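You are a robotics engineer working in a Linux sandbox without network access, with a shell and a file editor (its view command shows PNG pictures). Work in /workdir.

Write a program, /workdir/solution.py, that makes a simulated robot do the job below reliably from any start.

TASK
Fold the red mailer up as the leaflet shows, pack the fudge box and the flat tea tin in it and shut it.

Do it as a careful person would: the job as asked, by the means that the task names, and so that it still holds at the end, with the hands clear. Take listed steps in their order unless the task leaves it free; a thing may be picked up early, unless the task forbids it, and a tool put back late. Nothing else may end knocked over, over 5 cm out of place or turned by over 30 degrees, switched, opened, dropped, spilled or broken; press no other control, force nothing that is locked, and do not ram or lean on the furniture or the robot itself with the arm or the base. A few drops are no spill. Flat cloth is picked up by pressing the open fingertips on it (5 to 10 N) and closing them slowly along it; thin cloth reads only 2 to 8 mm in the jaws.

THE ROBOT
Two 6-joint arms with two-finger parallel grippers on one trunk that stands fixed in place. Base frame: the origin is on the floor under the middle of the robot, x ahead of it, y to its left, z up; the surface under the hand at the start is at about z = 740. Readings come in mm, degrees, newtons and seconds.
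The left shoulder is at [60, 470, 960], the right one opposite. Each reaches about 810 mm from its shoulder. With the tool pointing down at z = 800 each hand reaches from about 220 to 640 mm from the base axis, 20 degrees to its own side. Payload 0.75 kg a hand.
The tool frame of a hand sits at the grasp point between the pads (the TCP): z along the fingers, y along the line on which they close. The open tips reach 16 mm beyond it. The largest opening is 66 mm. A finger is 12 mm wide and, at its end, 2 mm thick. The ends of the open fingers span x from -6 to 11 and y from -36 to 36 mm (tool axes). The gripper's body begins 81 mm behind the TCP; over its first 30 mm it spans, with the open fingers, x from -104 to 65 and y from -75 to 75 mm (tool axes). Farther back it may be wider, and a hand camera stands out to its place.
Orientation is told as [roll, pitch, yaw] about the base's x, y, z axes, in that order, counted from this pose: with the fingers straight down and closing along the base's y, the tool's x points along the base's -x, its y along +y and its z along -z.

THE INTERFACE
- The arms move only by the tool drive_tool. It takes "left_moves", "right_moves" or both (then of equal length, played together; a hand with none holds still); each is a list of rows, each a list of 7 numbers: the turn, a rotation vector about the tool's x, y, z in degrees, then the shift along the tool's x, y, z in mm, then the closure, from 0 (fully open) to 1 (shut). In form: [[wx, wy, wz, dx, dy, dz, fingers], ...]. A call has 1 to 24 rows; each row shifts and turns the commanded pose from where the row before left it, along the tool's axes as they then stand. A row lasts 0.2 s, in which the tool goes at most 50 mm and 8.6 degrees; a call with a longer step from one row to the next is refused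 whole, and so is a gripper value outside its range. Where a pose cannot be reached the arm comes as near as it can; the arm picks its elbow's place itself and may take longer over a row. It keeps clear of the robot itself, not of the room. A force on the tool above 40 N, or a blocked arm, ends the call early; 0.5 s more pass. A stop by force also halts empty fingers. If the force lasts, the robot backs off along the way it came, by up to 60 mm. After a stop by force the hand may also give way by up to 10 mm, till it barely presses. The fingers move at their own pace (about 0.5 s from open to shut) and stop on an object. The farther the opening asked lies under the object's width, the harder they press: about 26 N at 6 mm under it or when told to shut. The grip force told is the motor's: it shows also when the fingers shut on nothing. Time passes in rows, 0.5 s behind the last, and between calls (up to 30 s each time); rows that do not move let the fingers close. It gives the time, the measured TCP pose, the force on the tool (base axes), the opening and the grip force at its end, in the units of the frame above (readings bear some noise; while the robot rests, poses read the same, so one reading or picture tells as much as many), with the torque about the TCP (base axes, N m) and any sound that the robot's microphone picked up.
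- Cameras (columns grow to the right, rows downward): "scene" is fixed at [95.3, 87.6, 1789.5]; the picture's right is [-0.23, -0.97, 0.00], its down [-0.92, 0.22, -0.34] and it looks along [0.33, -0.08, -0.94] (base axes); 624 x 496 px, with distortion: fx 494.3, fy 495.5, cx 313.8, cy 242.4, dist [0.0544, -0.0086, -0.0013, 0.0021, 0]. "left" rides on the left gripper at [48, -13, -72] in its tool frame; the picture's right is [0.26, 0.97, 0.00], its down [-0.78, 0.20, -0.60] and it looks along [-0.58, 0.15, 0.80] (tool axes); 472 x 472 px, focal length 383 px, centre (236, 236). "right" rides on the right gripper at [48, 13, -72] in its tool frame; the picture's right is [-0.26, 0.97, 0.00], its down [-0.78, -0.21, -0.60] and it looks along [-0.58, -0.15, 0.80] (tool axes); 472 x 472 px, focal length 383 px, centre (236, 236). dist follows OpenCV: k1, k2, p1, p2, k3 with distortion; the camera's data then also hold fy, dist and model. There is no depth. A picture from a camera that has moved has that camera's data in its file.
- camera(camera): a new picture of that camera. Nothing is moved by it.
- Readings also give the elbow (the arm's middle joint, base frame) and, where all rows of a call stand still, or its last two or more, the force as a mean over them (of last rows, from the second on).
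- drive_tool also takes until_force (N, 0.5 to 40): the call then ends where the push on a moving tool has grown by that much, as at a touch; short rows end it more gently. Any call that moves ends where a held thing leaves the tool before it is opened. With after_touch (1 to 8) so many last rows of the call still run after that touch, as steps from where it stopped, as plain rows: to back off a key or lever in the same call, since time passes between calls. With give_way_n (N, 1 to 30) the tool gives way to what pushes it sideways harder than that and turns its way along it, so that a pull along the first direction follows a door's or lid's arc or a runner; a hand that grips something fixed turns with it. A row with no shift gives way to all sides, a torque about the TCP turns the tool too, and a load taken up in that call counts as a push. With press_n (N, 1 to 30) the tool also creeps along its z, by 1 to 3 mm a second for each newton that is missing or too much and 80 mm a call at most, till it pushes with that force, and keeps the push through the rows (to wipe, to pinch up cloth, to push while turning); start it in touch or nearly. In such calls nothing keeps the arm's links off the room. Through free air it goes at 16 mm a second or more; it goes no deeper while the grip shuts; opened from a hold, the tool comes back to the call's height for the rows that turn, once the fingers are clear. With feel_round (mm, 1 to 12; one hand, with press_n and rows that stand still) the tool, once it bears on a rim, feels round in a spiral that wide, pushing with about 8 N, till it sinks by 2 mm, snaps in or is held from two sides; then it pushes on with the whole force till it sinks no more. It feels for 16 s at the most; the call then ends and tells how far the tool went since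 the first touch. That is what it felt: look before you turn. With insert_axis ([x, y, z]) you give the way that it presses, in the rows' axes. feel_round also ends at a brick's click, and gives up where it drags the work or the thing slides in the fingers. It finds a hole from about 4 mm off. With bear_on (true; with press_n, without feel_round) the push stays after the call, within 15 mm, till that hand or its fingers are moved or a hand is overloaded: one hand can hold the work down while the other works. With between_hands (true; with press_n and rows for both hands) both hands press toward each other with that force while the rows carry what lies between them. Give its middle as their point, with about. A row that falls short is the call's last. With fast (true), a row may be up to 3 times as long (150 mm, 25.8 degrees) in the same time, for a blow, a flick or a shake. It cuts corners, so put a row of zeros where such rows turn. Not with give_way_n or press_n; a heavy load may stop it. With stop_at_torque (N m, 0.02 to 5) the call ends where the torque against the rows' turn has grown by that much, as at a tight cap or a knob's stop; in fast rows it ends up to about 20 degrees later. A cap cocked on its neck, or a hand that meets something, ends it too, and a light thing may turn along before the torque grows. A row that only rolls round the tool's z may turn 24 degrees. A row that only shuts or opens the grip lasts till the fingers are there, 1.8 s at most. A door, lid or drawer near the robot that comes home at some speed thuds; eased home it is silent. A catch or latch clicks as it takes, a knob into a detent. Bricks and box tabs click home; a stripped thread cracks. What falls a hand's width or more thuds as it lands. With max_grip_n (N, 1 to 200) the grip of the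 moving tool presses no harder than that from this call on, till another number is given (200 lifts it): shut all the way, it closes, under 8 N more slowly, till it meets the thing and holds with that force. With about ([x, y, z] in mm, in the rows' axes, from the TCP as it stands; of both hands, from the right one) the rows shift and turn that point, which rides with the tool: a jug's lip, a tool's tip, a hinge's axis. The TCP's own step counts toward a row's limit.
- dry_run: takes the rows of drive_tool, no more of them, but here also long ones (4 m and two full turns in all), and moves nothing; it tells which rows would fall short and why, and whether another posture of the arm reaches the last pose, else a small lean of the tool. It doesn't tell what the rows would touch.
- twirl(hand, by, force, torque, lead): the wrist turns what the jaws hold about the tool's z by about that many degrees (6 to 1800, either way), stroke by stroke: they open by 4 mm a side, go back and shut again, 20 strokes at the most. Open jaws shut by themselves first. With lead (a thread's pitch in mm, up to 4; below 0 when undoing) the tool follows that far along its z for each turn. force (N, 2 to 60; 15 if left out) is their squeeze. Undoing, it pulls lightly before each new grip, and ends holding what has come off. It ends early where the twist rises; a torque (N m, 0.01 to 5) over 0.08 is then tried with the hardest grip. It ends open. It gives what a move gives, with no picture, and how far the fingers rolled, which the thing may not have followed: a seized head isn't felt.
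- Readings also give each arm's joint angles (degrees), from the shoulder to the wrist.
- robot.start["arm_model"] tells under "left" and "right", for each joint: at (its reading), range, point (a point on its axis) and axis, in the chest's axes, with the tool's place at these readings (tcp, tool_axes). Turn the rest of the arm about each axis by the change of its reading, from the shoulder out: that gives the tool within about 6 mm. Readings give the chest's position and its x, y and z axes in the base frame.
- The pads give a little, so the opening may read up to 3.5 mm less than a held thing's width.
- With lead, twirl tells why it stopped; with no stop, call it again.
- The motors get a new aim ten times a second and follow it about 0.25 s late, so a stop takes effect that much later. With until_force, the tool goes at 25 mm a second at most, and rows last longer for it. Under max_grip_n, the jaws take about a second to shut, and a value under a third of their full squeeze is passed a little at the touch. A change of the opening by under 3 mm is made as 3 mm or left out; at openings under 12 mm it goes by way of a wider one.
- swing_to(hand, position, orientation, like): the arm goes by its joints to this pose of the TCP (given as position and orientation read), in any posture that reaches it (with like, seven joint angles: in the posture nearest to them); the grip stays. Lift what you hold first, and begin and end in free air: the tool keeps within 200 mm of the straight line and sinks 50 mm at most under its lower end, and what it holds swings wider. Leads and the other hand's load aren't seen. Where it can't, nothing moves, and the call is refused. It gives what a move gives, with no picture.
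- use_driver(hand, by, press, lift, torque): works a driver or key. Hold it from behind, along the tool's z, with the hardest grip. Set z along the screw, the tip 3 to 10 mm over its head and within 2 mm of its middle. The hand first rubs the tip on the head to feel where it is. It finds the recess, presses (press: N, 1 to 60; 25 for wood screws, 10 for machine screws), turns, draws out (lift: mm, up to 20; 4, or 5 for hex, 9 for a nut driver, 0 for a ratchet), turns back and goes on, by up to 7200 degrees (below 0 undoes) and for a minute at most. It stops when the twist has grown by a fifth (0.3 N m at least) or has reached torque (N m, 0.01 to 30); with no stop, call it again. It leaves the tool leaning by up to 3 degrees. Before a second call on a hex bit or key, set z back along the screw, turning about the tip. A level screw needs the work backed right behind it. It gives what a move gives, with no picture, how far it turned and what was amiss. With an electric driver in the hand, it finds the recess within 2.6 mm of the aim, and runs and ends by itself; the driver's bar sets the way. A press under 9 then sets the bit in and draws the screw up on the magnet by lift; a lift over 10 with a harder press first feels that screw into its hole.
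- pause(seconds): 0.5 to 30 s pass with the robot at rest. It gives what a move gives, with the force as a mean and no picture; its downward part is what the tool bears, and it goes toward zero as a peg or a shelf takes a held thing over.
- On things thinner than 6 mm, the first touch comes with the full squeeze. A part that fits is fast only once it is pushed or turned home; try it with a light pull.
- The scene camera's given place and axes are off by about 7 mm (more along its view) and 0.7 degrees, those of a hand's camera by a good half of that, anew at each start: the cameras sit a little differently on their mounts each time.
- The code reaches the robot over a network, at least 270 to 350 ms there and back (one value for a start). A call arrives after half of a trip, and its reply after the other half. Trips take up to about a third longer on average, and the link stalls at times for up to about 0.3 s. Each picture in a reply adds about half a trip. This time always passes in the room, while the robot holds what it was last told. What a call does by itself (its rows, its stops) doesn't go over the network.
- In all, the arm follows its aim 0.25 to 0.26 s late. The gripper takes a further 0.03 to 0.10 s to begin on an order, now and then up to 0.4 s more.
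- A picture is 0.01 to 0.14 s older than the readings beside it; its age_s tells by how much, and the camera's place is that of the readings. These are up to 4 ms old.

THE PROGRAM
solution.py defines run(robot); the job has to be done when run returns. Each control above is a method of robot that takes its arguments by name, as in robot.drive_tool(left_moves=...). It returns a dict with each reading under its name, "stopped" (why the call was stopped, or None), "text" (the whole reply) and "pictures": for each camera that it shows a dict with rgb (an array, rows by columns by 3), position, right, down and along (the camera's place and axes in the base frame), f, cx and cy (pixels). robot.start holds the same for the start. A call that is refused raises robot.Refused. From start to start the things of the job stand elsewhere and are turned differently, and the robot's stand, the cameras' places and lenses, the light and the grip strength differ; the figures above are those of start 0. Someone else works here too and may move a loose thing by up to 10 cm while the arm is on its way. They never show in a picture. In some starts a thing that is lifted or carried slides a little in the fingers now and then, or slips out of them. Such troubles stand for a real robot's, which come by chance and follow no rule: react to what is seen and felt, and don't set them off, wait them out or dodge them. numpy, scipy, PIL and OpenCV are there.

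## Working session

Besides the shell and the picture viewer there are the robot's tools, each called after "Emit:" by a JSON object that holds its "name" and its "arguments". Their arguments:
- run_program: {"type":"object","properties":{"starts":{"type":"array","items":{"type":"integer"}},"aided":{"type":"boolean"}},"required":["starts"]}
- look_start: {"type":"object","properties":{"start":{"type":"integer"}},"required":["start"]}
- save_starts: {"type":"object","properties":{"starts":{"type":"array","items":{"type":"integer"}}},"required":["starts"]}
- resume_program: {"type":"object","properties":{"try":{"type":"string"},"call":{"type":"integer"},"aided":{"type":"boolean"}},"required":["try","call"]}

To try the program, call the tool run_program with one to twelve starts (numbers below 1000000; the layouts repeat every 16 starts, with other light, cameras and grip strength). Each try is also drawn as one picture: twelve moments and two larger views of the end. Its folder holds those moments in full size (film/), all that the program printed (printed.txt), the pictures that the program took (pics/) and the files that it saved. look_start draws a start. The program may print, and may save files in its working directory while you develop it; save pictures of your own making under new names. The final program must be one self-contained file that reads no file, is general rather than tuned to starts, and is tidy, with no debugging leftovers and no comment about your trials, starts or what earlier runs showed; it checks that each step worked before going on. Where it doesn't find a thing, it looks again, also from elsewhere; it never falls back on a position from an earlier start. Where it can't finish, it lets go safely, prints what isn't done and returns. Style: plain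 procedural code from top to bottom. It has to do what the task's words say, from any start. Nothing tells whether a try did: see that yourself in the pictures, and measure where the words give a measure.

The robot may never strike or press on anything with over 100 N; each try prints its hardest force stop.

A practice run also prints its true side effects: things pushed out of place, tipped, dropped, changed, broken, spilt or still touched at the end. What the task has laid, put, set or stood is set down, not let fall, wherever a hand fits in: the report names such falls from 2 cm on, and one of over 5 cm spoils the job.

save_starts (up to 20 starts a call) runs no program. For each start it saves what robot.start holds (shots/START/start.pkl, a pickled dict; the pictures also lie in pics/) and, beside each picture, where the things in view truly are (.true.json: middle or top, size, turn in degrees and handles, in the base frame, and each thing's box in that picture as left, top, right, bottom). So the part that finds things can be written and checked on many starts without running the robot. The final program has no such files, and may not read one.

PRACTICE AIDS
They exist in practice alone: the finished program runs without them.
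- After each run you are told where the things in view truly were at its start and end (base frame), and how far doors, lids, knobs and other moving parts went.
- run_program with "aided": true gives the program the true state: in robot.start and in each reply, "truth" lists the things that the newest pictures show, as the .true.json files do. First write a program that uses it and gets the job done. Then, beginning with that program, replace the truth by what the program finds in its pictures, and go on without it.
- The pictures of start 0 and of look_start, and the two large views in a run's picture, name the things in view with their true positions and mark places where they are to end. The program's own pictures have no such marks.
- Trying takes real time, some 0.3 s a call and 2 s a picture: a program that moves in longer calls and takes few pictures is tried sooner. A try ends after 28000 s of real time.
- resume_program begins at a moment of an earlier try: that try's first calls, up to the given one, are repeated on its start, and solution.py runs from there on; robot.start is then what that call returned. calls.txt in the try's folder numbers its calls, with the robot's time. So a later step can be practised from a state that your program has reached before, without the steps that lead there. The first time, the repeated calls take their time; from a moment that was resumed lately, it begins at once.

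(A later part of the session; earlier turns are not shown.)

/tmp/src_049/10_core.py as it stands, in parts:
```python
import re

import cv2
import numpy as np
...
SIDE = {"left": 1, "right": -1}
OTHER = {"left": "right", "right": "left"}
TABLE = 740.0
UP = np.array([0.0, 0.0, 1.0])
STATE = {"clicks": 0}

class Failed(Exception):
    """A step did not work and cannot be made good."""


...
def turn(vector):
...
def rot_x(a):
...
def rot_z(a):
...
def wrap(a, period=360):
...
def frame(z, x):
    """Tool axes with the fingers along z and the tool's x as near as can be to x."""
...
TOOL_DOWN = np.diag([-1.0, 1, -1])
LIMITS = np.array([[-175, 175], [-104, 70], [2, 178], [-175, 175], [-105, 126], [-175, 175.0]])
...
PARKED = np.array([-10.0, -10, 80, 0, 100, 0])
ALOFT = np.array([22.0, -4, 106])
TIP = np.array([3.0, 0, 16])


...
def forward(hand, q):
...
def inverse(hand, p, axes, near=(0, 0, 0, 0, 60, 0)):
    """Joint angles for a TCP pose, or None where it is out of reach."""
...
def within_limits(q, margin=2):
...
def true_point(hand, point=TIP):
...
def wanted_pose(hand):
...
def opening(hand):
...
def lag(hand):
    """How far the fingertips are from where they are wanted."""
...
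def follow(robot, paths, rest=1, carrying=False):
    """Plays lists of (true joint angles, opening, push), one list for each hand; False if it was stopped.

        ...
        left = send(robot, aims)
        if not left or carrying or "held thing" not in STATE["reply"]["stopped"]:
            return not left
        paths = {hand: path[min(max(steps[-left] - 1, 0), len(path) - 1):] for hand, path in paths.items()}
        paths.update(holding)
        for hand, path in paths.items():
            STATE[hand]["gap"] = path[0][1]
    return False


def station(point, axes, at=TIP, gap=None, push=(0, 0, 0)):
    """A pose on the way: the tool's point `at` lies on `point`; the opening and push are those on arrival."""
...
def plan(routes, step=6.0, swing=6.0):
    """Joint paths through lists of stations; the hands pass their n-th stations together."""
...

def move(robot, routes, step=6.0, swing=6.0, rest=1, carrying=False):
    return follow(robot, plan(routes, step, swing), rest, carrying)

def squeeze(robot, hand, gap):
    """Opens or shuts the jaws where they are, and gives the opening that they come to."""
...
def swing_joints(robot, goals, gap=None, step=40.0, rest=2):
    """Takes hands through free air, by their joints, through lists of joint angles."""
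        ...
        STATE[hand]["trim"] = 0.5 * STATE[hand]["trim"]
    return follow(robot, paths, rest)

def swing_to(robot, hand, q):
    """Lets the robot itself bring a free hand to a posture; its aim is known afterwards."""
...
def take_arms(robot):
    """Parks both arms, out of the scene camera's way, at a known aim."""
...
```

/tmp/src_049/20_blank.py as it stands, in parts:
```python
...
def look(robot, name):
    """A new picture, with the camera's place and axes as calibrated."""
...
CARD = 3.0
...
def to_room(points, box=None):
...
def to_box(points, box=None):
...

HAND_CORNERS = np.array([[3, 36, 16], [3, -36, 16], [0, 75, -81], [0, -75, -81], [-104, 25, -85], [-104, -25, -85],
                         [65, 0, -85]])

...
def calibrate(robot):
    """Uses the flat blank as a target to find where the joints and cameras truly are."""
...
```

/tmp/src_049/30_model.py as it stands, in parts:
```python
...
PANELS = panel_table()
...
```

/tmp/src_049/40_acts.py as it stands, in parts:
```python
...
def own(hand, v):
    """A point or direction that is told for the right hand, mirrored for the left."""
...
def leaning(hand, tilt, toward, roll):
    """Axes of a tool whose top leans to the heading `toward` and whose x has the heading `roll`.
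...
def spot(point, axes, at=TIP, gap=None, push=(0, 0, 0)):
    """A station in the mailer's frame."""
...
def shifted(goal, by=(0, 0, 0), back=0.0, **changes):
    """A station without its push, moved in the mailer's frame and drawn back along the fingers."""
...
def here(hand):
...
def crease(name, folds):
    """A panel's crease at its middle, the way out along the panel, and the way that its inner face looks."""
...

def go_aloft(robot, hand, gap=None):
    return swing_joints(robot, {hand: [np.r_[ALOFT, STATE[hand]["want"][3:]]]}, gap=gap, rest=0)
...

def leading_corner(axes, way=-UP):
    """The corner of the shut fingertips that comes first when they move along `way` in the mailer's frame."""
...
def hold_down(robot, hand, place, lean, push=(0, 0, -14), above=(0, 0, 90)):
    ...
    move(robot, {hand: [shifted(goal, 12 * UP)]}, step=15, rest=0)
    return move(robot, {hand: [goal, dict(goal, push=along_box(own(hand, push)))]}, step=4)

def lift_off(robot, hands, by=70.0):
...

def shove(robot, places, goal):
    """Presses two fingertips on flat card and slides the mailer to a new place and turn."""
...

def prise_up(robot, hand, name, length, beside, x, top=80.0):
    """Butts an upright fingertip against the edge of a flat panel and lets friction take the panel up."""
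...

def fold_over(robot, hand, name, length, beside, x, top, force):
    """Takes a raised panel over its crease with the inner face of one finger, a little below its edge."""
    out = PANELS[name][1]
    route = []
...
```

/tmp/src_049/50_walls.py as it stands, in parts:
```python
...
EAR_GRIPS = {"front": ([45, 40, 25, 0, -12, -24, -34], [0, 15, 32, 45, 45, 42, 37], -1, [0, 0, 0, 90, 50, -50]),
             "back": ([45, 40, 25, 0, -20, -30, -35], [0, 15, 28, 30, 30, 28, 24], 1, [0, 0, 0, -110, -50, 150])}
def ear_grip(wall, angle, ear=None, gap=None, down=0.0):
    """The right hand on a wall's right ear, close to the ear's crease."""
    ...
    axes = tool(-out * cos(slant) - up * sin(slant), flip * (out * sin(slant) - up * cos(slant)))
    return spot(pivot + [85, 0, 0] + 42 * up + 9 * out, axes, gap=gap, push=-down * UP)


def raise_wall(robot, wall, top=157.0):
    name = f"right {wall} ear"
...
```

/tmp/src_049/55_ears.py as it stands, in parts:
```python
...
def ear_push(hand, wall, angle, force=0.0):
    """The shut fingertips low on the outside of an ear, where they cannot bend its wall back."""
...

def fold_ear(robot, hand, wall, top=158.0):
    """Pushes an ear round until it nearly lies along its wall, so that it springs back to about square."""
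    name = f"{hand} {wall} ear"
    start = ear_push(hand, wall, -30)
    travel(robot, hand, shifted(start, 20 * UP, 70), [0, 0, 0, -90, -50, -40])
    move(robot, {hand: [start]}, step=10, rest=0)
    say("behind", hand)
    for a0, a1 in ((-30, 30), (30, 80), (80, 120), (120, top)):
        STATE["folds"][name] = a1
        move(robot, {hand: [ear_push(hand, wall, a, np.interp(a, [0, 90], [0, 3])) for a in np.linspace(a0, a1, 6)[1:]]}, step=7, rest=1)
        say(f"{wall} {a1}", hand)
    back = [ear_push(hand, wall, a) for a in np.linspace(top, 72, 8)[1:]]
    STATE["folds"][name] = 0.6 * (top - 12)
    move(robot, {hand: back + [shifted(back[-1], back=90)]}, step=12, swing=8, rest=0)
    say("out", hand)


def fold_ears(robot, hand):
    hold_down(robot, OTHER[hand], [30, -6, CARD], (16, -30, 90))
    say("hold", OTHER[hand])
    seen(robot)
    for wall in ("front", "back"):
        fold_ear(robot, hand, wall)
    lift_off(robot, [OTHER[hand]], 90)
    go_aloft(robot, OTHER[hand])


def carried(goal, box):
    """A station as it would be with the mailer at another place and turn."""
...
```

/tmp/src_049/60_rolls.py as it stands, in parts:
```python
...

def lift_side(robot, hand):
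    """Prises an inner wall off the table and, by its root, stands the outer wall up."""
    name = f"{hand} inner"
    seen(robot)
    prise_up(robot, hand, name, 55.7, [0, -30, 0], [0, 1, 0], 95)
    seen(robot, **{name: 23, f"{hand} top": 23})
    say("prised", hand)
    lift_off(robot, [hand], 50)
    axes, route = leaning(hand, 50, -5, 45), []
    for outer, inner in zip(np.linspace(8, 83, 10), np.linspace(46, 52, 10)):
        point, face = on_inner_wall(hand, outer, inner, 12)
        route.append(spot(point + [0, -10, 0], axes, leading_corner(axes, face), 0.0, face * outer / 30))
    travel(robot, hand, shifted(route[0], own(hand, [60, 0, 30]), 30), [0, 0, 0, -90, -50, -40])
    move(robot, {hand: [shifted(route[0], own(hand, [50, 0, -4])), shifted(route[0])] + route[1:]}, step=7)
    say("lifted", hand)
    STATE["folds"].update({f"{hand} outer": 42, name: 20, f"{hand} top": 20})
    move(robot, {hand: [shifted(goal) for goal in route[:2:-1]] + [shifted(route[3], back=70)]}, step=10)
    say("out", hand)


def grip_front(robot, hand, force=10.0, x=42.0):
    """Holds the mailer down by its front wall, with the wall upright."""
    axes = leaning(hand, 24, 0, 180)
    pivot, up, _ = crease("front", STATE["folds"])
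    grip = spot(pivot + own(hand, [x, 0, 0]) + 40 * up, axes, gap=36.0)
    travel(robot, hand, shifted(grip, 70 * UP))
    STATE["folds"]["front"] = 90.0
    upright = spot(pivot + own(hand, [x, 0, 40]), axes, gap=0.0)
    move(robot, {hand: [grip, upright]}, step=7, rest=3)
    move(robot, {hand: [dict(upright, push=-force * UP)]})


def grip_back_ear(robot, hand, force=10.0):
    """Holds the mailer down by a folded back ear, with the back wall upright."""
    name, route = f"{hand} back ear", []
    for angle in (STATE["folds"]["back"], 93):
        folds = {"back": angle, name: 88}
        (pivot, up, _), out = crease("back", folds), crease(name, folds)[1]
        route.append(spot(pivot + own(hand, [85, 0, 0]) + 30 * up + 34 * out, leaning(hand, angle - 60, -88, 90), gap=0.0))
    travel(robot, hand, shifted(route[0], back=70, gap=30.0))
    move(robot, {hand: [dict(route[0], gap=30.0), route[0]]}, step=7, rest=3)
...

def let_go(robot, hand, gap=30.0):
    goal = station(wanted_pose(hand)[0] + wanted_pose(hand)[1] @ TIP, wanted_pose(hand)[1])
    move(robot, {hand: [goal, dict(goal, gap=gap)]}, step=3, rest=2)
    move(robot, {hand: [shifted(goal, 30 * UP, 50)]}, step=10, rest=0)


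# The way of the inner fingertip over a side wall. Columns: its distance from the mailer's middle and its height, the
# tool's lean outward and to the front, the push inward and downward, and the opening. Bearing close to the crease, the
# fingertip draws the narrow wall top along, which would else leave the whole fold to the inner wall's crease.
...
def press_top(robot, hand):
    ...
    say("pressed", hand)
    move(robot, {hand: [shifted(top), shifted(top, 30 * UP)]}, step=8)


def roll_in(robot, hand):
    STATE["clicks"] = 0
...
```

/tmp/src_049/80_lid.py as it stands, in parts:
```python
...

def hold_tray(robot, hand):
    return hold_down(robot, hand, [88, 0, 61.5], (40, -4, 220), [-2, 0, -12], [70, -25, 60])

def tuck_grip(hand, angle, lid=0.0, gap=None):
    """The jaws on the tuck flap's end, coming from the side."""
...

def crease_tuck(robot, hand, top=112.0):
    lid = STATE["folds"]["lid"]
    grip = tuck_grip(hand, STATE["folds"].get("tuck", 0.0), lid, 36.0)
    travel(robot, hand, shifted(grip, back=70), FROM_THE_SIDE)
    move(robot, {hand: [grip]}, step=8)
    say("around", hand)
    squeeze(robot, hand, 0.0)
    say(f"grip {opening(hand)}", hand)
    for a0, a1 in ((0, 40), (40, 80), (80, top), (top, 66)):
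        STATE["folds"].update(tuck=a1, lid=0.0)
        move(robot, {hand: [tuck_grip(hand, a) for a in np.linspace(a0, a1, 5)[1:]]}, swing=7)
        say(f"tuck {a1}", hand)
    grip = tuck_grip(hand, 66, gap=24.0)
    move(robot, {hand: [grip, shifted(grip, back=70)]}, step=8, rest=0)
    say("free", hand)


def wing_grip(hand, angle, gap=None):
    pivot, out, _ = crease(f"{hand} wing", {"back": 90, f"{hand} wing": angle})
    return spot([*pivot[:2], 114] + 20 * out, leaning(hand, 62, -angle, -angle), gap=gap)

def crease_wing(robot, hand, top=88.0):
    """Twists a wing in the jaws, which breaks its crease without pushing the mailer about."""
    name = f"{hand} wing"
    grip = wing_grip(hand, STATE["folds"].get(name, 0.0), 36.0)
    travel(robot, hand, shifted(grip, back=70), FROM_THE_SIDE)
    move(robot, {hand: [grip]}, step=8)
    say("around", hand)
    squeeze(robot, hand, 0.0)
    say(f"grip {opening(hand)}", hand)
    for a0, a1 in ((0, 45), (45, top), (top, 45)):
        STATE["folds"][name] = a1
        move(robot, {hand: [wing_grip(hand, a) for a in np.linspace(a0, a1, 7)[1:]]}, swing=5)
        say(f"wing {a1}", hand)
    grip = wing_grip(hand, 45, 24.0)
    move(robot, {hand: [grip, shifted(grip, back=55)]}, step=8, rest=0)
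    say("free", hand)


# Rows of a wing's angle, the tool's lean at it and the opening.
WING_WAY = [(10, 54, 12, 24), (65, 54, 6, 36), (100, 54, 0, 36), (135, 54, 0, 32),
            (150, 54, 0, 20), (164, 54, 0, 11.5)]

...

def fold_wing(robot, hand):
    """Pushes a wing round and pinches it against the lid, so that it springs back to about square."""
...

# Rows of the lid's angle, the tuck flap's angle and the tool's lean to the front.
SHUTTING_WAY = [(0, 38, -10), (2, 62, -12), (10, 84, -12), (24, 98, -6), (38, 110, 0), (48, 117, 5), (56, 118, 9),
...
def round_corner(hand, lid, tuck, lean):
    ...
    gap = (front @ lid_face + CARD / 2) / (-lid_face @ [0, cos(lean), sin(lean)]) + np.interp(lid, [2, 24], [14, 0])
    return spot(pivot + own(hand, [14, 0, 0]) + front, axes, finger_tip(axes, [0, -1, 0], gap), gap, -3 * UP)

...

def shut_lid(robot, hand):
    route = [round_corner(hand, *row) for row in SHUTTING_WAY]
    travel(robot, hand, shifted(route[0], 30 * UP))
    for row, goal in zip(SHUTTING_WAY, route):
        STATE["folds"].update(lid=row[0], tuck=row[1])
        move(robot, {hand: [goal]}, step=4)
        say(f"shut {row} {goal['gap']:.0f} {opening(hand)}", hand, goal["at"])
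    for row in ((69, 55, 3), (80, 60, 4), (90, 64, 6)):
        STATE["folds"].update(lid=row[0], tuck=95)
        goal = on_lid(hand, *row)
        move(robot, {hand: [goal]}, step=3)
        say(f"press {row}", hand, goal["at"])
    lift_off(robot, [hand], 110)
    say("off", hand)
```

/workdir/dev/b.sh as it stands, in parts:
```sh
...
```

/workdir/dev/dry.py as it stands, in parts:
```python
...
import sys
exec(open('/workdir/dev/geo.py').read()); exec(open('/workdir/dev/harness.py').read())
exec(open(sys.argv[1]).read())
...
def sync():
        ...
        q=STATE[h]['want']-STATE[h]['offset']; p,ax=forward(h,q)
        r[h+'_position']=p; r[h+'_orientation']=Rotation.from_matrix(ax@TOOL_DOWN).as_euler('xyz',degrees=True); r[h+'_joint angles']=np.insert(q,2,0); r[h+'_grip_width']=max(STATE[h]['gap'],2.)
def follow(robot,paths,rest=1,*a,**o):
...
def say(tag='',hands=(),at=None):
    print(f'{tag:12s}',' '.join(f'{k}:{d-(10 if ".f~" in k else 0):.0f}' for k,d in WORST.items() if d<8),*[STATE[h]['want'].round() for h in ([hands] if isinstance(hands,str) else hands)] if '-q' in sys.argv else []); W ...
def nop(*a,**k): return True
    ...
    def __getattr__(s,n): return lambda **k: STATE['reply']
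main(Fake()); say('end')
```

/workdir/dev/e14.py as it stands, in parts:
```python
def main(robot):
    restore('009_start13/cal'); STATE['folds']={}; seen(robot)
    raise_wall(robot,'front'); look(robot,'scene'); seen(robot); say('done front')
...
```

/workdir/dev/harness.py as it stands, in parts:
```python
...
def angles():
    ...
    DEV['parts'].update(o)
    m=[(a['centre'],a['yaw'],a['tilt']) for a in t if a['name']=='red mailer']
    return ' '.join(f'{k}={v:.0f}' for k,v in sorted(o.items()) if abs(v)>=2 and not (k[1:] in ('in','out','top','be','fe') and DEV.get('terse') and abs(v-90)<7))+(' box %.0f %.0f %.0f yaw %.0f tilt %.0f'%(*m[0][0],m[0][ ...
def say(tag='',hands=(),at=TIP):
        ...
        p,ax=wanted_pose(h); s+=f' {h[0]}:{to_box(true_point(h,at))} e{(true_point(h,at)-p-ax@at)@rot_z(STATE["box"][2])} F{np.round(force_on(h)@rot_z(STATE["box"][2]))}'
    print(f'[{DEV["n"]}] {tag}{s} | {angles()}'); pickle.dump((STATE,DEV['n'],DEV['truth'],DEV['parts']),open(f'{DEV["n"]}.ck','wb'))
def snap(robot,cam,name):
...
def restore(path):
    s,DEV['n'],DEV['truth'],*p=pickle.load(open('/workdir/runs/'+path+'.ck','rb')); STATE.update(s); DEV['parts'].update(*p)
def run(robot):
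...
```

```bash
cd /workdir; cat > /tmp/p1.py <<'E'
s=open('src/10_core.py').read()
s=s.replace('''STATE = {"clicks": 0}''','''STATE = {"clicks": 0, "folds": defaultdict(float), "items": {}}''').replace("import re\n","import re\nfrom collections import defaultdict\n",1)
s=s.replace('''"""A step did not work and cannot be made good."""''','''"""A step did not work."""''')
s=s.replace('''ALOFT = np.array([22.0, -4, 106])
''','''ALOFT = np.array([22.0, -4, 106])
WATCHING = np.r_[ALOFT, 14, 72, -82]
''')
s=s.replace("one list for each hand; False if it was stopped.","one list for each hand.")
s=s.replace('''        if not left or carrying or "held thing" not in STATE["reply"]["stopped"]:
            return not left
''','''        if not left:
            return
        if carrying or "held thing" not in STATE["reply"]["stopped"]:
            break
''').replace('''            STATE[hand]["gap"] = path[0][1]
    return False
''','''            STATE[hand]["gap"] = path[0][1]
    raise Failed(f"a move was stopped ({STATE['reply']['stopped']})")
''')
s=s.replace("    return follow(robot, plan(","    follow(robot, plan(").replace("    return follow(robot, paths, rest)","    follow(robot, paths, rest)")
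open('src/10_core.py','w').write(s)

s=open('src/40_acts.py').read()
a=s.index('def go_aloft'); b=s.index('def leading_corner')
s=s[:a]+'''def go_aloft(robot, hand):
    swing_joints(robot, {hand: [np.r_[ALOFT, STATE[hand]["want"][3:]]]}, rest=0)


def travel_to(robot, hand, q, gap=None):
    """Takes a free hand to a posture; the wrist turns high up at the side."""
    now = STATE[hand]["want"]
    postures = [np.r_[ALOFT, now[3:]], np.r_[ALOFT, q[3:]], q]
    if q[4] * now[4] < 0:
        middle = np.r_[ALOFT, (now[3:] + q[3:]) / 2]
        middle[4] = 25 * np.sign(now[4])
        swing_joints(robot, {hand: [postures.pop(0), middle]}, rest=0)
        swing_to(robot, hand, np.r_[middle[:4], 25 * np.sign(q[4]), middle[5]])
    swing_joints(robot, {hand: postures}, gap=gap)
    if np.linalg.norm(lag(hand)) > 7:
        say("resync", hand)
        swing_to(robot, hand, q)


def travel(robot, hand, goal, near=(0, 0, 0, 0, 60, 0)):
    """Takes a free hand to a station, in the posture nearest to `near`."""
    q = inverse(hand, goal["point"] - goal["axes"] @ goal["at"], goal["axes"], near)
    if not within_limits(q):
        raise Failed(f"the {hand} arm cannot reach {np.round(goal['point'])}")
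    travel_to(robot, hand, q, goal["gap"])


def watch(robot, hands, *names):
    """Brings free hands to where they see the mailer from the side, and measures it; the named folds may be far off."""
    for hand in hands:
        if np.abs(STATE[hand]["want"] - WATCHING).max() > 0.1:
            travel_to(robot, hand, WATCHING, 66.0)
    survey(robot, hands, names)


def lies_at(place, within):
    return np.all(np.abs((STATE["box"] - place) * [1, 1, 0] + wrap(STATE["box"][2] - place[2]) * UP) < within)


def check_hold(robot, holder, *names):
    """Looks whether the mailer is still where the holding hand went for it."""
    before = STATE["box"]
    watch(robot, [OTHER[holder]], *names)
    if not lies_at(before, [14, 14, 8]):
        raise Failed("the mailer has moved")


def check_grip(hand, what):
    if not 1.0 < opening(hand) < 5:
        raise Failed(f"the {hand} hand has missed the {what}")


'''+s[b:]
s=s.replace("    return move(robot","    move(robot")
a=s.index('def shove'); b=s.index('def prise_up')
s=s[:a]+s[b:s.index('\n\ndef fold_over')]
s+='''

def let_go(robot, hand, gap=30.0):
    p, axes = wanted_pose(hand)
    goal = station(p + axes @ TIP, axes)
    move(robot, {hand: [goal, dict(goal, gap=gap)]}, step=3, rest=2)
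    move(robot, {hand: [shifted(goal, 30 * UP, 50)]}, step=10, rest=0)
'''
open('src/40_acts.py','w').write(s)
s=open('src/20_blank.py').read()
s=s.replace("[0, -75, -81], [-104","[0, -75, -81], [0, 59, -50], [0, -59, -50],\n                         [-104").replace("[-104, -25, -85],\n                         [65","[-104, -25, -85], [65")
open('src/20_blank.py','w').write(s)

s=open('dev/harness.py').read()
s=s.replace("STATE.update(s); DEV['parts'].update(*p)","STATE.update(s); DEV['parts'].update(*p); STATE['folds']=defaultdict(float,STATE.get('folds',{}))")
s=s.replace("""print(f'[{DEV["n"]}] {tag}{s}""","""print(f'[{DEV["n"]} {STATE["reply"].get("clock",0):.0f}s] {tag}{s}""")
s+='''

def keep(robot,cams,tag,extra=None):
    """pictures with the truth that goes with them"""
    import copy
    pics=[]; tr={}; DEV['fresh']={}
    for c in cams:
        pics.append(look(robot,c)); old=dict(DEV['parts']); DEV['parts'].clear(); angles(); DEV['fresh'].update(DEV['parts']); DEV['parts'].update({**old,**DEV['fresh']})
        for a in DEV['truth'] or []: tr[a['name']]=a
    DEV['truth']=list(tr.values()); angles()
    pickle.dump(dict(pics=[dict(p,rgb=cv2.imencode('.png',p['rgb'])[1]) for p in pics],truth=DEV['truth'],parts=dict(DEV['parts']),fresh=DEV['fresh'],tbox=tbox(),state=copy.deepcopy(STATE),tag=tag,extra=extra),open(f'v{DEV["n"]:03d}.set','wb'))
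    return pics
def survey(robot,hands,names=()):
    keep(robot,['scene',*hands],'survey',names); track(); STATE['folds'].update({LONG[a]:b for a,b in DEV['parts'].items()})
def locate_item(robot,cam,name):
    keep(robot,[cam],'item',name)
    if 'gauge' not in STATE: track()
    STATE['items'][name]=true_item(name.split()[0])
def is_packed(robot,name,bottom):
    items_said(); return np.abs(to_box([*true_item(name.split()[0])[:2],0])[:2]).max()<40
'''
open('dev/harness.py','w').write(s)
E
python3 /tmp/p1.py
cat > src/45_place.py <<'E'


# ---------------------------------------------------------------- bringing the mailer into place

BLANK_PLACE = np.array([333.0, 10, -77])
TRAY_PLACE = np.array([378.0, 0, -90])
BLANK_MIDDLE = np.array([0.0, 40, CARD])
PRESS_SPOTS = np.array([(s * x, y, CARD) for s in (1, -1) for x, y in (
    (118, 15), (65, -28), (35, -80), (65, 80), (55, 135), (20, 150), (55, 180), (20, 15))])


def shove_routes(spots, goal):
    """The ways of two fingertips that first shift the blank and then turn it about its middle."""
    box, middle = STATE["box"], to_room(BLANK_MIDDLE, goal)
    change = wrap(goal[2] - box[2])
    poses = [(to_room(BLANK_MIDDLE), box[2])] + [(middle, box[2] + k * change) for k in np.linspace(0, 1, int(abs(change) / 6) + 2)]
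    return {hand: np.array([centre + rot_z(yaw) @ (point - BLANK_MIDDLE) for centre, yaw in poses]) for hand, point in spots.items()}


def shove_merit(spots, goal):
    """How well two fingertips keep apart from each other and away from the robot's platform."""
    left, right = shove_routes(spots, goal).values()
    return min((left - right)[:, 1].min() - 90, 4 * (min(left[:, 0].min(), right[:, 0].min()) - 250),
               300 + min(left[:, 1].min(), -right[:, 1].max()) * 3)


def shove(robot, goal):
    """Presses two fingertips on the flat card and slides it to a new place and turn."""
    spots = PRESS_SPOTS if STATE["folds"]["front"] < 20 else PRESS_SPOTS[[0, 8]]
    spots = max(({"left": a, "right": b} for a in spots for b in spots), key=lambda pair: shove_merit(pair, goal))
    routes, before = {}, STATE["box"]
    for hand, points in shove_routes(spots, goal).items():
        axes = frame([-0.1, -0.45 * SIDE[hand], -1], [-1, 0, 0])
        drags = np.diff(points, axis=0, prepend=points[:1])
        routes[hand] = [station(point, axes, leading_corner(axes), 0.0, 4 * drag / (np.linalg.norm(drag) + 2) - 6 * UP)
                        for point, drag in zip(points, drags)]
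        travel(robot, hand, shifted(routes[hand][0], 80 * UP))
    move(robot, {hand: [shifted(routes[hand][0], 12 * UP)] for hand in SIDE}, step=15, rest=0)
    move(robot, {hand: [shifted(routes[hand][0]), routes[hand][0]] for hand in SIDE}, step=4)
    survey(robot, [])
    if lies_at(before, [14, 14, 8]):
        move(robot, routes, step=12)
        STATE["box"] = goal
    say("shoved", SIDE)
    lift_off(robot, SIDE, 80)
    watch(robot, SIDE)


def place_blank(robot):
    for _ in range(7):
        if lies_at(BLANK_PLACE, [8, 14, 6]):
            return
        change = wrap(BLANK_PLACE[2] - STATE["box"][2])
        yaw = STATE["box"][2] + change / np.ceil(abs(change) / 80 + 0.01)
        shove(robot, np.r_[(to_room(BLANK_MIDDLE, BLANK_PLACE) - rot_z(yaw) @ BLANK_MIDDLE)[:2], wrap(yaw)])
    raise Failed("the flat mailer cannot be slid into place")


def carried(goal, box):
    """A station as it would be with the mailer at another place and turn."""
    return dict(goal, point=to_room(to_box(goal["point"]), box), axes=rot_z(box[2] - STATE["box"][2]) @ goal["axes"])


def carry(robot, goal):
    """Takes the mailer by its front wall and slides it to a new place and turn."""
    hand = "left" if STATE["box"][1] > 30 else "right"
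    pivot, up, _ = crease("front", STATE["folds"])
    grip = spot(pivot + own(hand, [32, 0, 0]) + 41 * up, leaning(hand, 12, -40, 180), gap=26.0)
    travel(robot, hand, shifted(grip, 70 * UP))
    move(robot, {hand: [grip, dict(grip, gap=0.0)]}, step=7, rest=3)
    say("grip", hand)
    check_grip(hand, "front wall")
    grip = carried(grip, goal)
    move(robot, {hand: [dict(grip, gap=0.0)]}, step=8, swing=3, rest=2)
    STATE["box"] = goal
    move(robot, {hand: [grip, shifted(grip, 70 * UP)]}, step=8, rest=0)
    say("carried", hand)
    watch(robot, SIDE)


def place_tray(robot):
    for _ in range(4):
        if lies_at(TRAY_PLACE, [14, 22, 5.5]):
            return
        carry(robot, TRAY_PLACE)
    raise Failed("the mailer cannot be slid into place")
E
cat > /tmp/p2.py <<'E'
s=open('src/50_walls.py').read()
s=s[:s.index('def raise_wall')]+'''def raise_wall(robot, wall, top=150.0):
    """Takes a wall by its ear and bends it far enough over that it springs back to about upright."""
    name, folds = f"right {wall} ear", STATE["folds"]
    place_blank(robot)
    hold_down(robot, "left", [25, -4, CARD], (22, -2, 180))
    say("hold", "left")
    check_hold(robot, "left")
    if folds[wall] < 25 and folds[name] < 30:
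        prise_up(robot, "right", name, 46.8, 65 * PANELS[wall][1], [0, -1, 0], 95)
        folds[name] = 45.0
        lift_off(robot, ["right"], 50)
        check_hold(robot, "left", name)
        if folds[name] < 25:
            raise Failed(f"the {name} has not come up")
    start = max(folds[wall], 0.0)
    grip = ear_grip(wall, start, folds[name], 17.0)
    travel(robot, "right", shifted(grip, 50 * UP, 55), EAR_GRIPS[wall][3])
    move(robot, {"right": [shifted(grip, back=55)]}, step=12, rest=0)
    move(robot, {"right": [grip]}, step=6)
    say("around", "right")
    move(robot, {"right": [dict(grip, gap=0.0)]}, step=2, rest=3)
    say(f"grip {opening('right')}", "right")
    check_grip("right", name)
    move(robot, {"right": [ear_grip(wall, a, down=a / 12) for a in np.linspace(start, 60, 11)[1:]]}, step=5)
    folds.update({wall: 60, name: 25})
    say("60", "right")
    move(robot, {"left": [shifted(here("left"), by) for by in ([0, 0, 0], [0, 0, 10], [-25, 0, 80], [-170, 0, 130])]}, step=20)
    move(robot, {"right": [ear_grip(wall, a, down=np.interp(a, [120, top], [5, 10])) for a in np.linspace(60, top, 16)[1:]]},
         step=5, rest=3)
    folds.update({wall: top, name: -25})
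    say("over", "right")
    move(robot, {"right": [ear_grip(wall, a, down=4) for a in np.linspace(top, 98, 8)[1:]]}, step=6)
    folds.update({wall: 85, name: 3})
    say("back", "right")
    grip = ear_grip(wall, 90, gap=24.0)
    move(robot, {"right": [grip, shifted(grip, back=70)]}, step=8, rest=0)
    move(robot, {"right": [shifted(grip, [40, 0, 70], 70)]}, step=15, rest=0)
    watch(robot, SIDE, wall, name)
    return folds[wall] > 74
'''
s=s.replace("42 * up + 9 * out","42 * up + 11 * out")
open('src/50_walls.py','w').write(s)

s=open('src/55_ears.py').read()
s=s[:s.index('def fold_ear(')]+'''def fold_ear(robot, hand, wall, top=158.0):
    """Pushes an ear round until it nearly lies along its wall, so that it springs back to about square."""
    name = f"{hand} {wall} ear"
    start = ear_push(hand, wall, -30)
    travel(robot, hand, shifted(start, 20 * UP, 70), [0, 0, 0, -90, -50, -40])
    move(robot, {hand: [start]}, step=10, rest=0)
    STATE["folds"][name] = top
    move(robot, {hand: [ear_push(hand, wall, a, np.interp(a, [0, 90], [0, 3])) for a in np.linspace(-30, top, 21)[1:]]},
         step=7, rest=2)
    say(f"{wall} {top}", hand)
    back = [ear_push(hand, wall, a) for a in np.linspace(top, 72, 8)[1:]]
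    STATE["folds"][name] = 87.0
    move(robot, {hand: back + [shifted(back[-1], back=90)]}, step=12, swing=8, rest=0)


def fold_ears(robot, hand):
    names = {wall: f"{hand} {wall} ear" for wall in ("front", "back")}
    place_tray(robot)
    hold_down(robot, OTHER[hand], [30, -6, CARD], (16, -30, 90))
    say("hold", OTHER[hand])
    check_hold(robot, OTHER[hand])
    for wall, name in names.items():
        if STATE["folds"][name] < 72:
            fold_ear(robot, hand, wall)
    lift_off(robot, [OTHER[hand]], 90)
    watch(robot, SIDE, *names.values())
    return all(STATE["folds"][name] >= 72 for name in names.values())
'''
open('src/55_ears.py','w').write(s)

s=open('src/60_rolls.py').read()
a=s.index('def lift_side'); b=s.index('# The way of the inner')
s=s[:a]+'''def lift_side(robot, hand):
    """Prises an inner wall off the table and, by its root, stands the outer wall up."""
    name, folds = f"{hand} inner", STATE["folds"]
    if folds[f"{hand} outer"] + folds[f"{hand} top"] + folds[name] < 25:
        prise_up(robot, hand, name, 55.7, [0, -30, 0], [0, 1, 0], 95)
        folds.update({f"{hand} outer": 10, f"{hand} top": 40, name: 6})
        say("prised", hand)
        lift_off(robot, [hand], 50)
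    axes, route = leaning(hand, 50, -5, 45), []
    for outer, inner in zip(np.linspace(8, 83, 10), np.linspace(46, 52, 10)):
        point, face = on_inner_wall(hand, outer, inner, 12)
        route.append(spot(point + [0, -10, 0], axes, leading_corner(axes, face), 0.0, face * outer / 30))
    travel(robot, hand, shifted(route[0], own(hand, [60, 0, 30]), 30), [0, 0, 0, -90, -50, -40])
    move(robot, {hand: [shifted(route[0], own(hand, [50, 0, -4])), shifted(route[0])] + route[1:]}, step=7)
    say("lifted", hand)
    folds.update({f"{hand} outer": 40, f"{hand} top": 33, name: 4})
    move(robot, {hand: [shifted(goal) for goal in route[:2:-1]] + [shifted(route[3], back=70)]}, step=10)


def grip_front(robot, hand):
    """Holds the mailer down by its front wall, with the wall upright."""
    axes = leaning(hand, 24, 0, 180)
    pivot, up, _ = crease("front", STATE["folds"])
    grip = spot(pivot + own(hand, [42, 0, 0]) + 40 * up, axes, gap=36.0)
    travel(robot, hand, shifted(grip, 70 * UP))
    STATE["folds"]["front"] = 90.0
    upright = spot(pivot + own(hand, [42, 0, 40]), axes, gap=0.0)
    move(robot, {hand: [grip, upright]}, step=7, rest=3)
    check_grip(hand, "front wall")
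    move(robot, {hand: [dict(upright, push=-10 * UP)]})


def straighten_back(robot, hand):
    """Draws the back wall upright by a folded ear, so that an inner wall can pass it."""
    name, route = f"{hand} back ear", []
    for angle in (STATE["folds"]["back"], 93):
        folds = {"back": angle, name: 88}
        (pivot, up, _), out = crease("back", folds), crease(name, folds)[1]
        route.append(spot(pivot + own(hand, [85, 0, 0]) + 30 * up + 34 * out, leaning(hand, angle - 60, -88, 90), gap=0.0))
    travel(robot, hand, shifted(route[0], back=70, gap=30.0))
    move(robot, {hand: [dict(route[0], gap=30.0), route[0]]}, step=7, rest=3)
    check_grip(hand, name)
    STATE["folds"]["back"] = 93.0
    move(robot, {hand: [route[1], dict(route[1], push=-10 * UP)]}, step=4, swing=4)
    say("straight", hand)
    let_go(robot, hand)
    STATE["folds"]["back"] = 85.0
    watch(robot, SIDE, "back")


'''+s[b:]
s=s[:s.index('def roll_in')]+'''def roll_side(robot, hand):
    """Stands a side wall up and rolls its inner wall in, until the tab clicks into its slot."""
    folds, holder, names = STATE["folds"], OTHER[hand], [f"{hand} {part}" for part in ("outer", "top", "inner")]
    place_tray(robot)
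    if folds["back"] < 84 and folds[f"{holder} outer"] < 20:
        straighten_back(robot, holder)
    grip_front(robot, holder)
    say("hold", holder)
    check_hold(robot, holder)
    if folds[names[0]] < 25:
        lift_side(robot, hand)
        check_hold(robot, holder, *names)
        if folds[names[0]] < 25:
            raise Failed(f"the {hand} side wall has not come up")
    clicks = STATE["clicks"]
    pinch_side(robot, hand)
    press_top(robot, hand)
    folds.update(zip(names, (90, 92, 88)), back=89)
    say("rolled", hand)
    let_go(robot, holder)
    watch(robot, SIDE, *names)
    return STATE["clicks"] > clicks and folds[names[0]] > 80
'''
s=s.replace("shifted(top, 30 * UP)]}, step=8)","shifted(top, 60 * UP)]}, step=10, rest=0)")
open('src/60_rolls.py','w').write(s)
E
python3 /tmp/p2.py
```

```text
(no output)
```

```bash
cd /workdir; cat > src/70_pack.py <<'E'


# ---------------------------------------------------------------- packing

SIZES = {"fudge box": (100, 52, 17), "flat tea tin": (90, 54, 17)}
GRIP_HEIGHT = 6.0
ASIDE = 405.0


def item_grip(hand, place, bottom=0.0, gap=None, slant=0.0):
    """The jaws across the width of an item that lies at (x, y, turn) in the room; the tool leans along its length."""
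    axes = rot_z(place[2]) @ rot_x(slant) @ rot_z(-STATE["box"][2]) @ leaning(hand, 12, 0, 180)
    point = [*place[:2], TABLE + bottom + GRIP_HEIGHT] + rot_z(place[2]) @ own(hand, [4, 0, 0])
    return station(point, axes, gap=gap)


def ease(hand, goal):
    """How far, in mm or degrees, a hand at a station stays from the robot's platform and the ends of its joints."""
    p = goal["point"] - goal["axes"] @ goal["at"]
    q, corners = inverse(hand, p, goal["axes"]), p + HAND_CORNERS @ goal["axes"].T
    if q is None:
        return -np.inf
    return min(np.maximum(corners[:, 0] - 180, corners[:, 2] - 833).min(), (q - LIMITS[:, 0]).min(), (LIMITS[:, 1] - q).min())


def best_grip(hand, place):
    """Of the ways to take an item, one that is easy and needs little turning on the way to the mailer."""
    grips = [(item_grip(hand, place + [0, 0, half], gap=66.0, slant=slant),
              abs(slant) / 2 + abs(wrap(place[2] + half - TRAY_PLACE[2])) / 40) for half in (0, 180) for slant in (0, 12, -12)]
    return max(grips, key=lambda grip: min(ease(hand, grip[0]), 12) - grip[1])[0]


def holds(hand, name):
    return STATE[hand]["gap"] == 0 and abs(opening(hand) - SIZES[name][1] + 1) < 3.5


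def pick(robot, hand, name):
    """Looks at an item from close by, takes it and gives the station of the grip."""
    for _ in range(3):
        place = STATE["items"][name]
        grip = best_grip(hand, place)
        travel(robot, hand, shifted(dict(grip, point=grip["point"] + 55 * grip["axes"][:, 0]), 120 * UP))
        locate_item(robot, hand, name)
        if np.linalg.norm((STATE["items"][name] - place)[:2]) < 25:
            break
    grip = best_grip(hand, STATE["items"][name])
    move(robot, {hand: [shifted(grip, 70 * UP), shifted(grip, 26 * UP)]}, step=15, swing=8)
    say("above", hand)
    aim = dict(grip, point=grip["point"] - 0.8 * lag(hand) * [1, 1, 0])
    move(robot, {hand: [shifted(aim, 15 * UP), aim]}, step=5)
    say("around", hand)
    if lag(hand)[2] > 6:
        raise Failed(f"a finger has come down on the {name}")
    squeeze(robot, hand, 0.0)
    say(f"grip {opening(hand)}", hand)
    if not holds(hand, name):
        raise Failed(f"the {hand} hand has missed the {name}")
    return dict(grip, gap=0.0)


def set_down(robot, hand, goal):
    move(robot, {hand: [shifted(goal, 8 * UP), dict(goal, push=-2 * UP)]}, step=10, carrying=True)
    squeeze(robot, hand, 66.0)
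    move(robot, {hand: [shifted(goal, gap=66.0), shifted(goal, 70 * UP, gap=66.0)]}, step=12, rest=0)


def find_items(robot, *names):
    """Finds items on the table in the scene picture, with the arms out of the way."""
    for hand in SIDE:
        if np.abs(STATE[hand]["want"] - PARKED).max() > 15:
            travel_to(robot, hand, PARKED, 66.0)
    for name in names:
        locate_item(robot, "scene", name)


def in_the_way(name):
    return abs(STATE["items"][name][1]) < ASIDE - 25


def move_aside(robot, name):
    """Slides an item out to the side, clear of where the hands will work."""
    if in_the_way(name):
        hand = "left" if STATE["items"][name][1] > 0 else "right"
        grip = pick(robot, hand, name)
        goal = dict(grip, point=np.array([np.clip(grip["point"][0], 330, 440), SIDE[hand] * ASIDE, grip["point"][2]]))
        move(robot, {hand: [shifted(grip, 8 * UP)]}, rest=0, carrying=True)
        set_down(robot, hand, goal)
        STATE["items"][name][:2] = goal["point"][:2]
        say("aside", hand)
        find_items(robot, name)
    return not in_the_way(name)


def hold_tray(robot, hand):
    """Presses on a side wall's top, with the edge of the fingertips aslant so that it cannot wedge in a crease."""
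    hold_down(robot, hand, [88, 0, 61.5], (40, -4, 220), [-2, 0, -12], [70, -25, 60])
    say("hold", hand)
    check_hold(robot, hand)


def put_in(robot, hand, name, bottom):
    """Comes in over the front wall, so that the hand's body presses the lid back, and sets the item down."""
    goal = shifted(item_grip(hand, STATE["box"], bottom), [0, 1.5, 0])
    front = shifted(goal, [0, -45, 84 - bottom])
    move(robot, {hand: [shifted(front, own(hand, [170, 0, 6])), front]}, step=20, swing=8, carrying=True)
    say("front", hand)
    STATE["folds"]["lid"] = -30.0
    move(robot, {hand: [shifted(goal, [0, -25, 70 - bottom]), shifted(goal, [0, 0, 68 - bottom])]}, step=8, carrying=True)
    say("over", hand)
    move(robot, {hand: [shifted(goal, 12 * UP)]}, step=7, carrying=True)
    say("low", hand)
    move(robot, {hand: [dict(goal, push=-3 * UP)]}, step=3, carrying=True)
    say("down", hand)
    low_enough = lag(hand)[2] < 13
    if low_enough:
        squeeze(robot, hand, SIZES[name][1] + 6)
        say("open", hand)
    move(robot, {hand: [shifted(goal), shifted(goal, [0, 0, 68 - bottom]), front]}, step=8, rest=0)
    STATE["folds"]["lid"] = -4.0
    if not low_enough:
        raise Failed(f"the {name} does not go down into the mailer")


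def pack(robot, name, bottom):
    place_tray(robot)
    find_items(robot, name)
    hand = "left" if STATE["items"][name][1] > 0 else "right"
    hold_tray(robot, OTHER[hand])
    grip = pick(robot, hand, name)
    move(robot, {hand: [shifted(grip, 90 * UP)]}, step=12, rest=0, carrying=True)
    put_in(robot, hand, name, bottom)
    lift_off(robot, [OTHER[hand]])
    watch(robot, SIDE)
    return is_packed(robot, name, bottom)
E
cat > /tmp/p3.py <<'E'
s=open('src/80_lid.py').read()
a=s.index('def hold_tray'); b=s.index('def tuck_grip'); s=s[:a]+s[b:]
a=s.index('def crease_tuck'); b=s.index('def wing_grip')
s=s[:a]+'''def crease_tuck(robot, hand, top=112.0):
    """Bends the tuck flap over, so that it springs back to about half way."""
    folds = STATE["folds"]
    grip = tuck_grip(hand, folds["tuck"], folds["lid"], 36.0)
    travel(robot, hand, shifted(grip, back=70), FROM_THE_SIDE)
    move(robot, {hand: [grip]}, step=8)
    squeeze(robot, hand, 0.0)
    say(f"grip {opening(hand)}", hand)
    check_grip(hand, "tuck flap")
    move(robot, {hand: [tuck_grip(hand, a) for a in np.linspace(folds["tuck"], top, 13)[1:]]}, swing=7, rest=2)
    say("tuck", hand)
    folds.update(tuck=56.0, lid=-2.0)
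    grip = tuck_grip(hand, 66, gap=24.0)
    move(robot, {hand: [tuck_grip(hand, a) for a in np.linspace(top, 66, 5)[1:]] + [grip]}, swing=7, rest=2)
    move(robot, {hand: [shifted(grip, back=70)]}, step=10, rest=0)
    say("free", hand)


'''+s[b:]
a=s.index('def crease_wing'); b=s.index('# Rows of a wing')
s=s[:a]+'''def crease_wing(robot, hand, top=88.0):
    """Twists a wing in the jaws, which breaks its crease without pushing the mailer about."""
    name = f"{hand} wing"
    grip = wing_grip(hand, STATE["folds"][name], 36.0)
    travel(robot, hand, shifted(grip, back=70), FROM_THE_SIDE)
    move(robot, {hand: [grip]}, step=8)
    squeeze(robot, hand, 0.0)
    say(f"grip {opening(hand)}", hand)
    check_grip(hand, name)
    move(robot, {hand: [wing_grip(hand, a) for a in np.linspace(STATE["folds"][name], top, 13)[1:]]}, swing=5, rest=2)
    say("wing", hand)
    STATE["folds"][name] = 44.0
    grip = wing_grip(hand, 45, 24.0)
    move(robot, {hand: [wing_grip(hand, a) for a in np.linspace(top, 45, 7)[1:]] + [grip]}, swing=5, rest=2)
    move(robot, {hand: [shifted(grip, back=55)]}, step=8, rest=0)


'''+s[b:]
s=s.replace("(164, 54, 0, 11.5)","(164, 54, 0, 11)")
a=s.index('def fold_wing'); b=s.index('# Rows of the lid')
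s=s[:a]+'''def pinch_wing(robot, hand):
    """Pushes a wing round and pinches it against the lid, so that it springs back to about square."""
    name = f"{hand} wing"
    start = at_wing(hand, 10)
    move(robot, {hand: [shifted(start, back=70), start]}, step=10, swing=8, rest=0)
    STATE["folds"][name] = 161.0
    move(robot, {hand: [at_wing(hand, a, np.interp(a, [30, 65, 110], [0, 3, 2])) for a in np.linspace(10, 135, 16)[1:]]}, step=7)
    move(robot, {hand: [at_wing(hand, 150), at_wing(hand, 164)]}, step=4, rest=2)
    say(f"pinch {opening(hand)}", hand)
    back = [at_wing(hand, a) for a in (135, 115, 100)]
    STATE["folds"][name] = 88.0
    move(robot, {hand: back + [shifted(back[-1], own(hand, [14, 0, 0])), shifted(back[-1], own(hand, [14, 0, 0]), 80)]},
         step=10, rest=0)


def fold_flaps(robot, hand):
    """Folds the lid's wing at one end, and the tuck flap if that is still straight."""
    folds, name = STATE["folds"], f"{hand} wing"
    place_tray(robot)
    hold_tray(robot, OTHER[hand])
    if folds["tuck"] < 42:
        crease_tuck(robot, hand)
    if folds[name] < 30:
        crease_wing(robot, hand)
    else:
        travel(robot, hand, shifted(at_wing(hand, 10), back=70), FROM_THE_SIDE)
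    if folds[name] < 82:
        pinch_wing(robot, hand)
    lift_off(robot, [OTHER[hand]])
    watch(robot, SIDE, "tuck", name)
    return folds["tuck"] >= 42 and folds[name] >= 82


'''+s[b:]
s=s.replace("gap, -3 * UP)","gap,\n                -np.interp(lid, [10, 30, 56, 69], [3, 6, 6, 3]) * UP)")
s=s[:s.index('def shut_lid')]+'''def shut_lid(robot, hand):
    """Brings the lid down with the tuck flap bent in, so that the flap slips in behind the front wall."""
    folds = STATE["folds"]
    place_tray(robot)
    hold_tray(robot, OTHER[hand])
    route = [round_corner(hand, *row) for row in SHUTTING_WAY]
    travel(robot, hand, shifted(route[0], 30 * UP))
    for row, goal in zip(SHUTTING_WAY, route):
        folds.update(lid=row[0], tuck=row[1])
        move(robot, {hand: [goal]}, step=4)
        say(f"shut {row} {goal['gap']:.0f} {opening(hand)}", hand, goal["at"])
    for row in ((69, 55, 3), (80, 60, 4), (90, 64, 6)):
        folds.update(lid=row[0], tuck=90.0)
        goal = on_lid(hand, *row)
        move(robot, {hand: [goal]}, step=3)
        say(f"press {row}", hand, goal["at"])
    lift_off(robot, [hand], 110)
    lift_off(robot, [OTHER[hand]])
    watch(robot, SIDE, "lid", "tuck")
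    return folds["lid"] > 84
'''
open('src/80_lid.py','w').write(s)
E
python3 /tmp/p3.py
cat > src/90_run.py <<'E'


# ---------------------------------------------------------------- the job

def withdraw(robot, hand):
    """Lets go of whatever a hand is at and takes it up and away; an item is set down at the side first."""
    if any(holds(hand, name) for name in SIZES):
        goal = item_grip(hand, np.array([380, SIDE[hand] * ASIDE, TRAY_PLACE[2]]))
        move(robot, {hand: [dict(here(hand), point=true_point(hand) * [1, 1, 0] + (TABLE + 95) * UP)]}, step=10, rest=0)
        move(robot, {hand: [shifted(goal, 90 * UP)]}, step=15, rest=0)
        set_down(robot, hand, goal)
    elif true_point(hand)[2] < TABLE + 230:
        gripping = 1.0 < opening(hand) < 60 and STATE[hand]["gap"] < opening(hand)
        goal = dict(here(hand), gap=min(opening(hand) + 12, 66) if gripping else None)
        move(robot, {hand: [goal, shifted(goal, 30 * UP, 70)]}, step=8, rest=0)
    go_aloft(robot, hand)


def see_to(robot, what, step, *details):
    """Does a step, which tells whether it has worked, up to four times."""
    for _ in range(4):
        try:
            if step(robot, *details):
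                say("DONE " + what)
                return
            print(f"Trying again: {what}.")
        except Failed as trouble:
            print(f"Trying again: {what}, since {trouble}.")
            for hand in SIDE:
                withdraw(robot, hand)
            watch(robot, SIDE, *PANELS)
    raise Failed(what)


def fold_and_pack(robot):
    take_arms(robot)
    calibrate(robot)
    find_items(robot, *SIZES)
    for name in SIZES:
        see_to(robot, f"moving the {name} aside", move_aside, name)
    watch(robot, SIDE)
    for wall in ("front", "back"):
        see_to(robot, f"standing the {wall} wall up", raise_wall, wall)
    for hand in ("right", "left"):
        see_to(robot, f"folding the {hand} ears in", fold_ears, hand)
    for hand in ("right", "left"):
        see_to(robot, f"rolling the {hand} side wall in", roll_side, hand)
    for name, bottom in (("fudge box", CARD), ("flat tea tin", CARD + 17)):
        see_to(robot, f"packing the {name}", pack, name, bottom)
    for hand in ("right", "left"):
        see_to(robot, f"folding the lid's {hand} flaps", fold_flaps, hand)
    see_to(robot, "shutting the lid", shut_lid, "left")
E
cat > dev/full.py <<'E'
def main(robot):
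    DEV['terse']=1
    fold_and_pack(robot)
E
dev/b.sh dev/full.py
cat > dev/dryfull.py <<'E'
"""python3 dev/dryfull.py layout [upto] [dx dy dyaw]: whole job against an ideal robot"""
import sys,json
ARG=sys.argv[1:]; sys.argv=[sys.argv[0],'/dev/null']
exec(open('/workdir/dev/dry.py').read().replace("main(Fake()); say('end')",""))
PLAT=(180,833)
LOW=[]
_rc=row_check
def row_check(qs,moving):
    _rc(qs,moving)
    for h in moving:
        A=np.vstack(list(hand_cloud(h,*qs[h]).values())); A=A[A[:,2]<TABLE+30]
        if len(A) and DEV.get('low'): LOW.append(A)
def sync():
    r=STATE['reply']=dict(STATE['reply'],stopped=None)
    for h in SIDE:
        q=STATE[h]['want']-STATE[h]['offset']; p,ax=forward(h,q)
        r[h+'_position']=p; r[h+'_orientation']=Rotation.from_matrix(ax@TOOL_DOWN).as_euler('xyz',degrees=True); r[h+'_joint angles']=np.insert(q,2,0); r[h+'_grip_width']=max(STATE[h]['gap'],2.)
def holds(hand,name): return STATE[hand]['gap']==0 and DEV.get('item')
def locate_item(robot,cam,name): DEV['item']=1
def survey(*a): STATE['clicks']+=1
is_packed=take_arms=calibrate=nop
_s=say
def say(tag='',hands=(),at=None):
    if tag.startswith('DONE') or any(d<(3 if '.f~' not in k else 4) for k,d in WORST.items()):
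        print(f'{tag[:34]:12s}',' '.join(f'{k}:{d-(10 if ".f~" in k else 0):.0f}' for k,d in WORST.items() if d<(3 if '.f~' not in k else 4)))
    WORST.clear()
    if tag.startswith('DONE moving the flat'): DEV['low']=1
    if len(ARG)>1 and ARG[1] in tag: raise SystemExit
def see_to(robot,what,step,*d):
    step(robot,*d); say('DONE '+what)
restore('009_start13/cal'); STATE['folds']=defaultdict(float)
T=json.load(open(f'/workdir/shots/{ARG[0]}/pics/000_scene.true.json')); T=T if isinstance(T,list) else T['things']
L={0:(405,-6,131,398,407,391,-290),2:(398,-40,-17,325,394,418,-250),9:(385,-31,-52,361,351,343,-423),11:(398,80,-146,460,338,528,-287)}
for c in ('left','right','scene'):
    T=json.load(open(f'/workdir/shots/{ARG[0]}/pics/000_{c}.true.json')); T=T if isinstance(T,list) else T['things']
    for a in T:
        if a['name']=='red mailer': STATE['box']=np.array([*a['centre'][:2],a['yaw']],float)
        if a['name'] in SIZES: STATE['items'][a['name']]=np.array([*a['centre'][:2],a['yaw']],float)
if len(ARG)>2:
    off=np.array(ARG[2:5],float); BLANK_PLACE+=off*[.55,.6,1]; TRAY_PLACE+=off
print('layout',ARG[0],STATE['box'],STATE['items'])
for h in SIDE: STATE[h]['want']=PARKED.copy(); STATE[h]['gap']=66.
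sync()
try: fold_and_pack(Fake())
except Failed as e: print('FAILED',e)
if LOW: np.save('/tmp/low.npy',np.vstack(LOW))
E
time python3 dev/dryfull.py 13
```

```text
built
layout 13 [330.  -1. -79.] {'fudge box': array([269., 352., 148.]), 'flat tea tin': array([ 351., -321.,  112.])}
DONE moving the fudge box aside 
DONE moving the flat tea tin aside 
60           r.f~right front ear:-7
DONE standing the front wall up 
60           r.f~right back ear:-7
DONE standing the back wall up 
back 158.0   r.f~right front ear:-10
DONE folding the right ears in r.f~right back ear:-10
back 158.0   l.f~left front ear:-9
DONE folding the left ears in l.f~left back ear:-10
lifted       r.f~right inner:-7
at           r.f~right inner:-11
roll 3 gap 17.5 r.f~right inner:-9
slide 2.0 0.1 r.rail~right inner:0
slide 2.0 0.1 r.rail~right inner:-2
above        r.rail~right inner:0
DONE rolling the right side wall i 
lifted       l.f~left inner:-8
at           l.f~left inner:-11
roll 3 gap 17.5 l.f~left inner:-9
slide 2.0 0.1 l.rail~left inner:0
slide 2.0 0.1 l.rail~left inner:-2
above        l.rail~left inner:0
DONE rolling the left side wall in 
down         l.rail~lid:-1
open         l.rail~lid:-1
DONE packing the fudge box l.rail~lid:-1
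DONE packing the flat tea tin 
wing         r.f~right wing:-7
pinch 11.0   r.f~right wing:-7
DONE folding the lid's right flaps r.f~right wing:-6
wing         l.f~left wing:-7
pinch 11.0   l.f~left wing:-7
DONE folding the lid's left flaps 
DONE shutting the lid 
real	0m18.646s
user	0m18.594s
sys	0m0.156s
```

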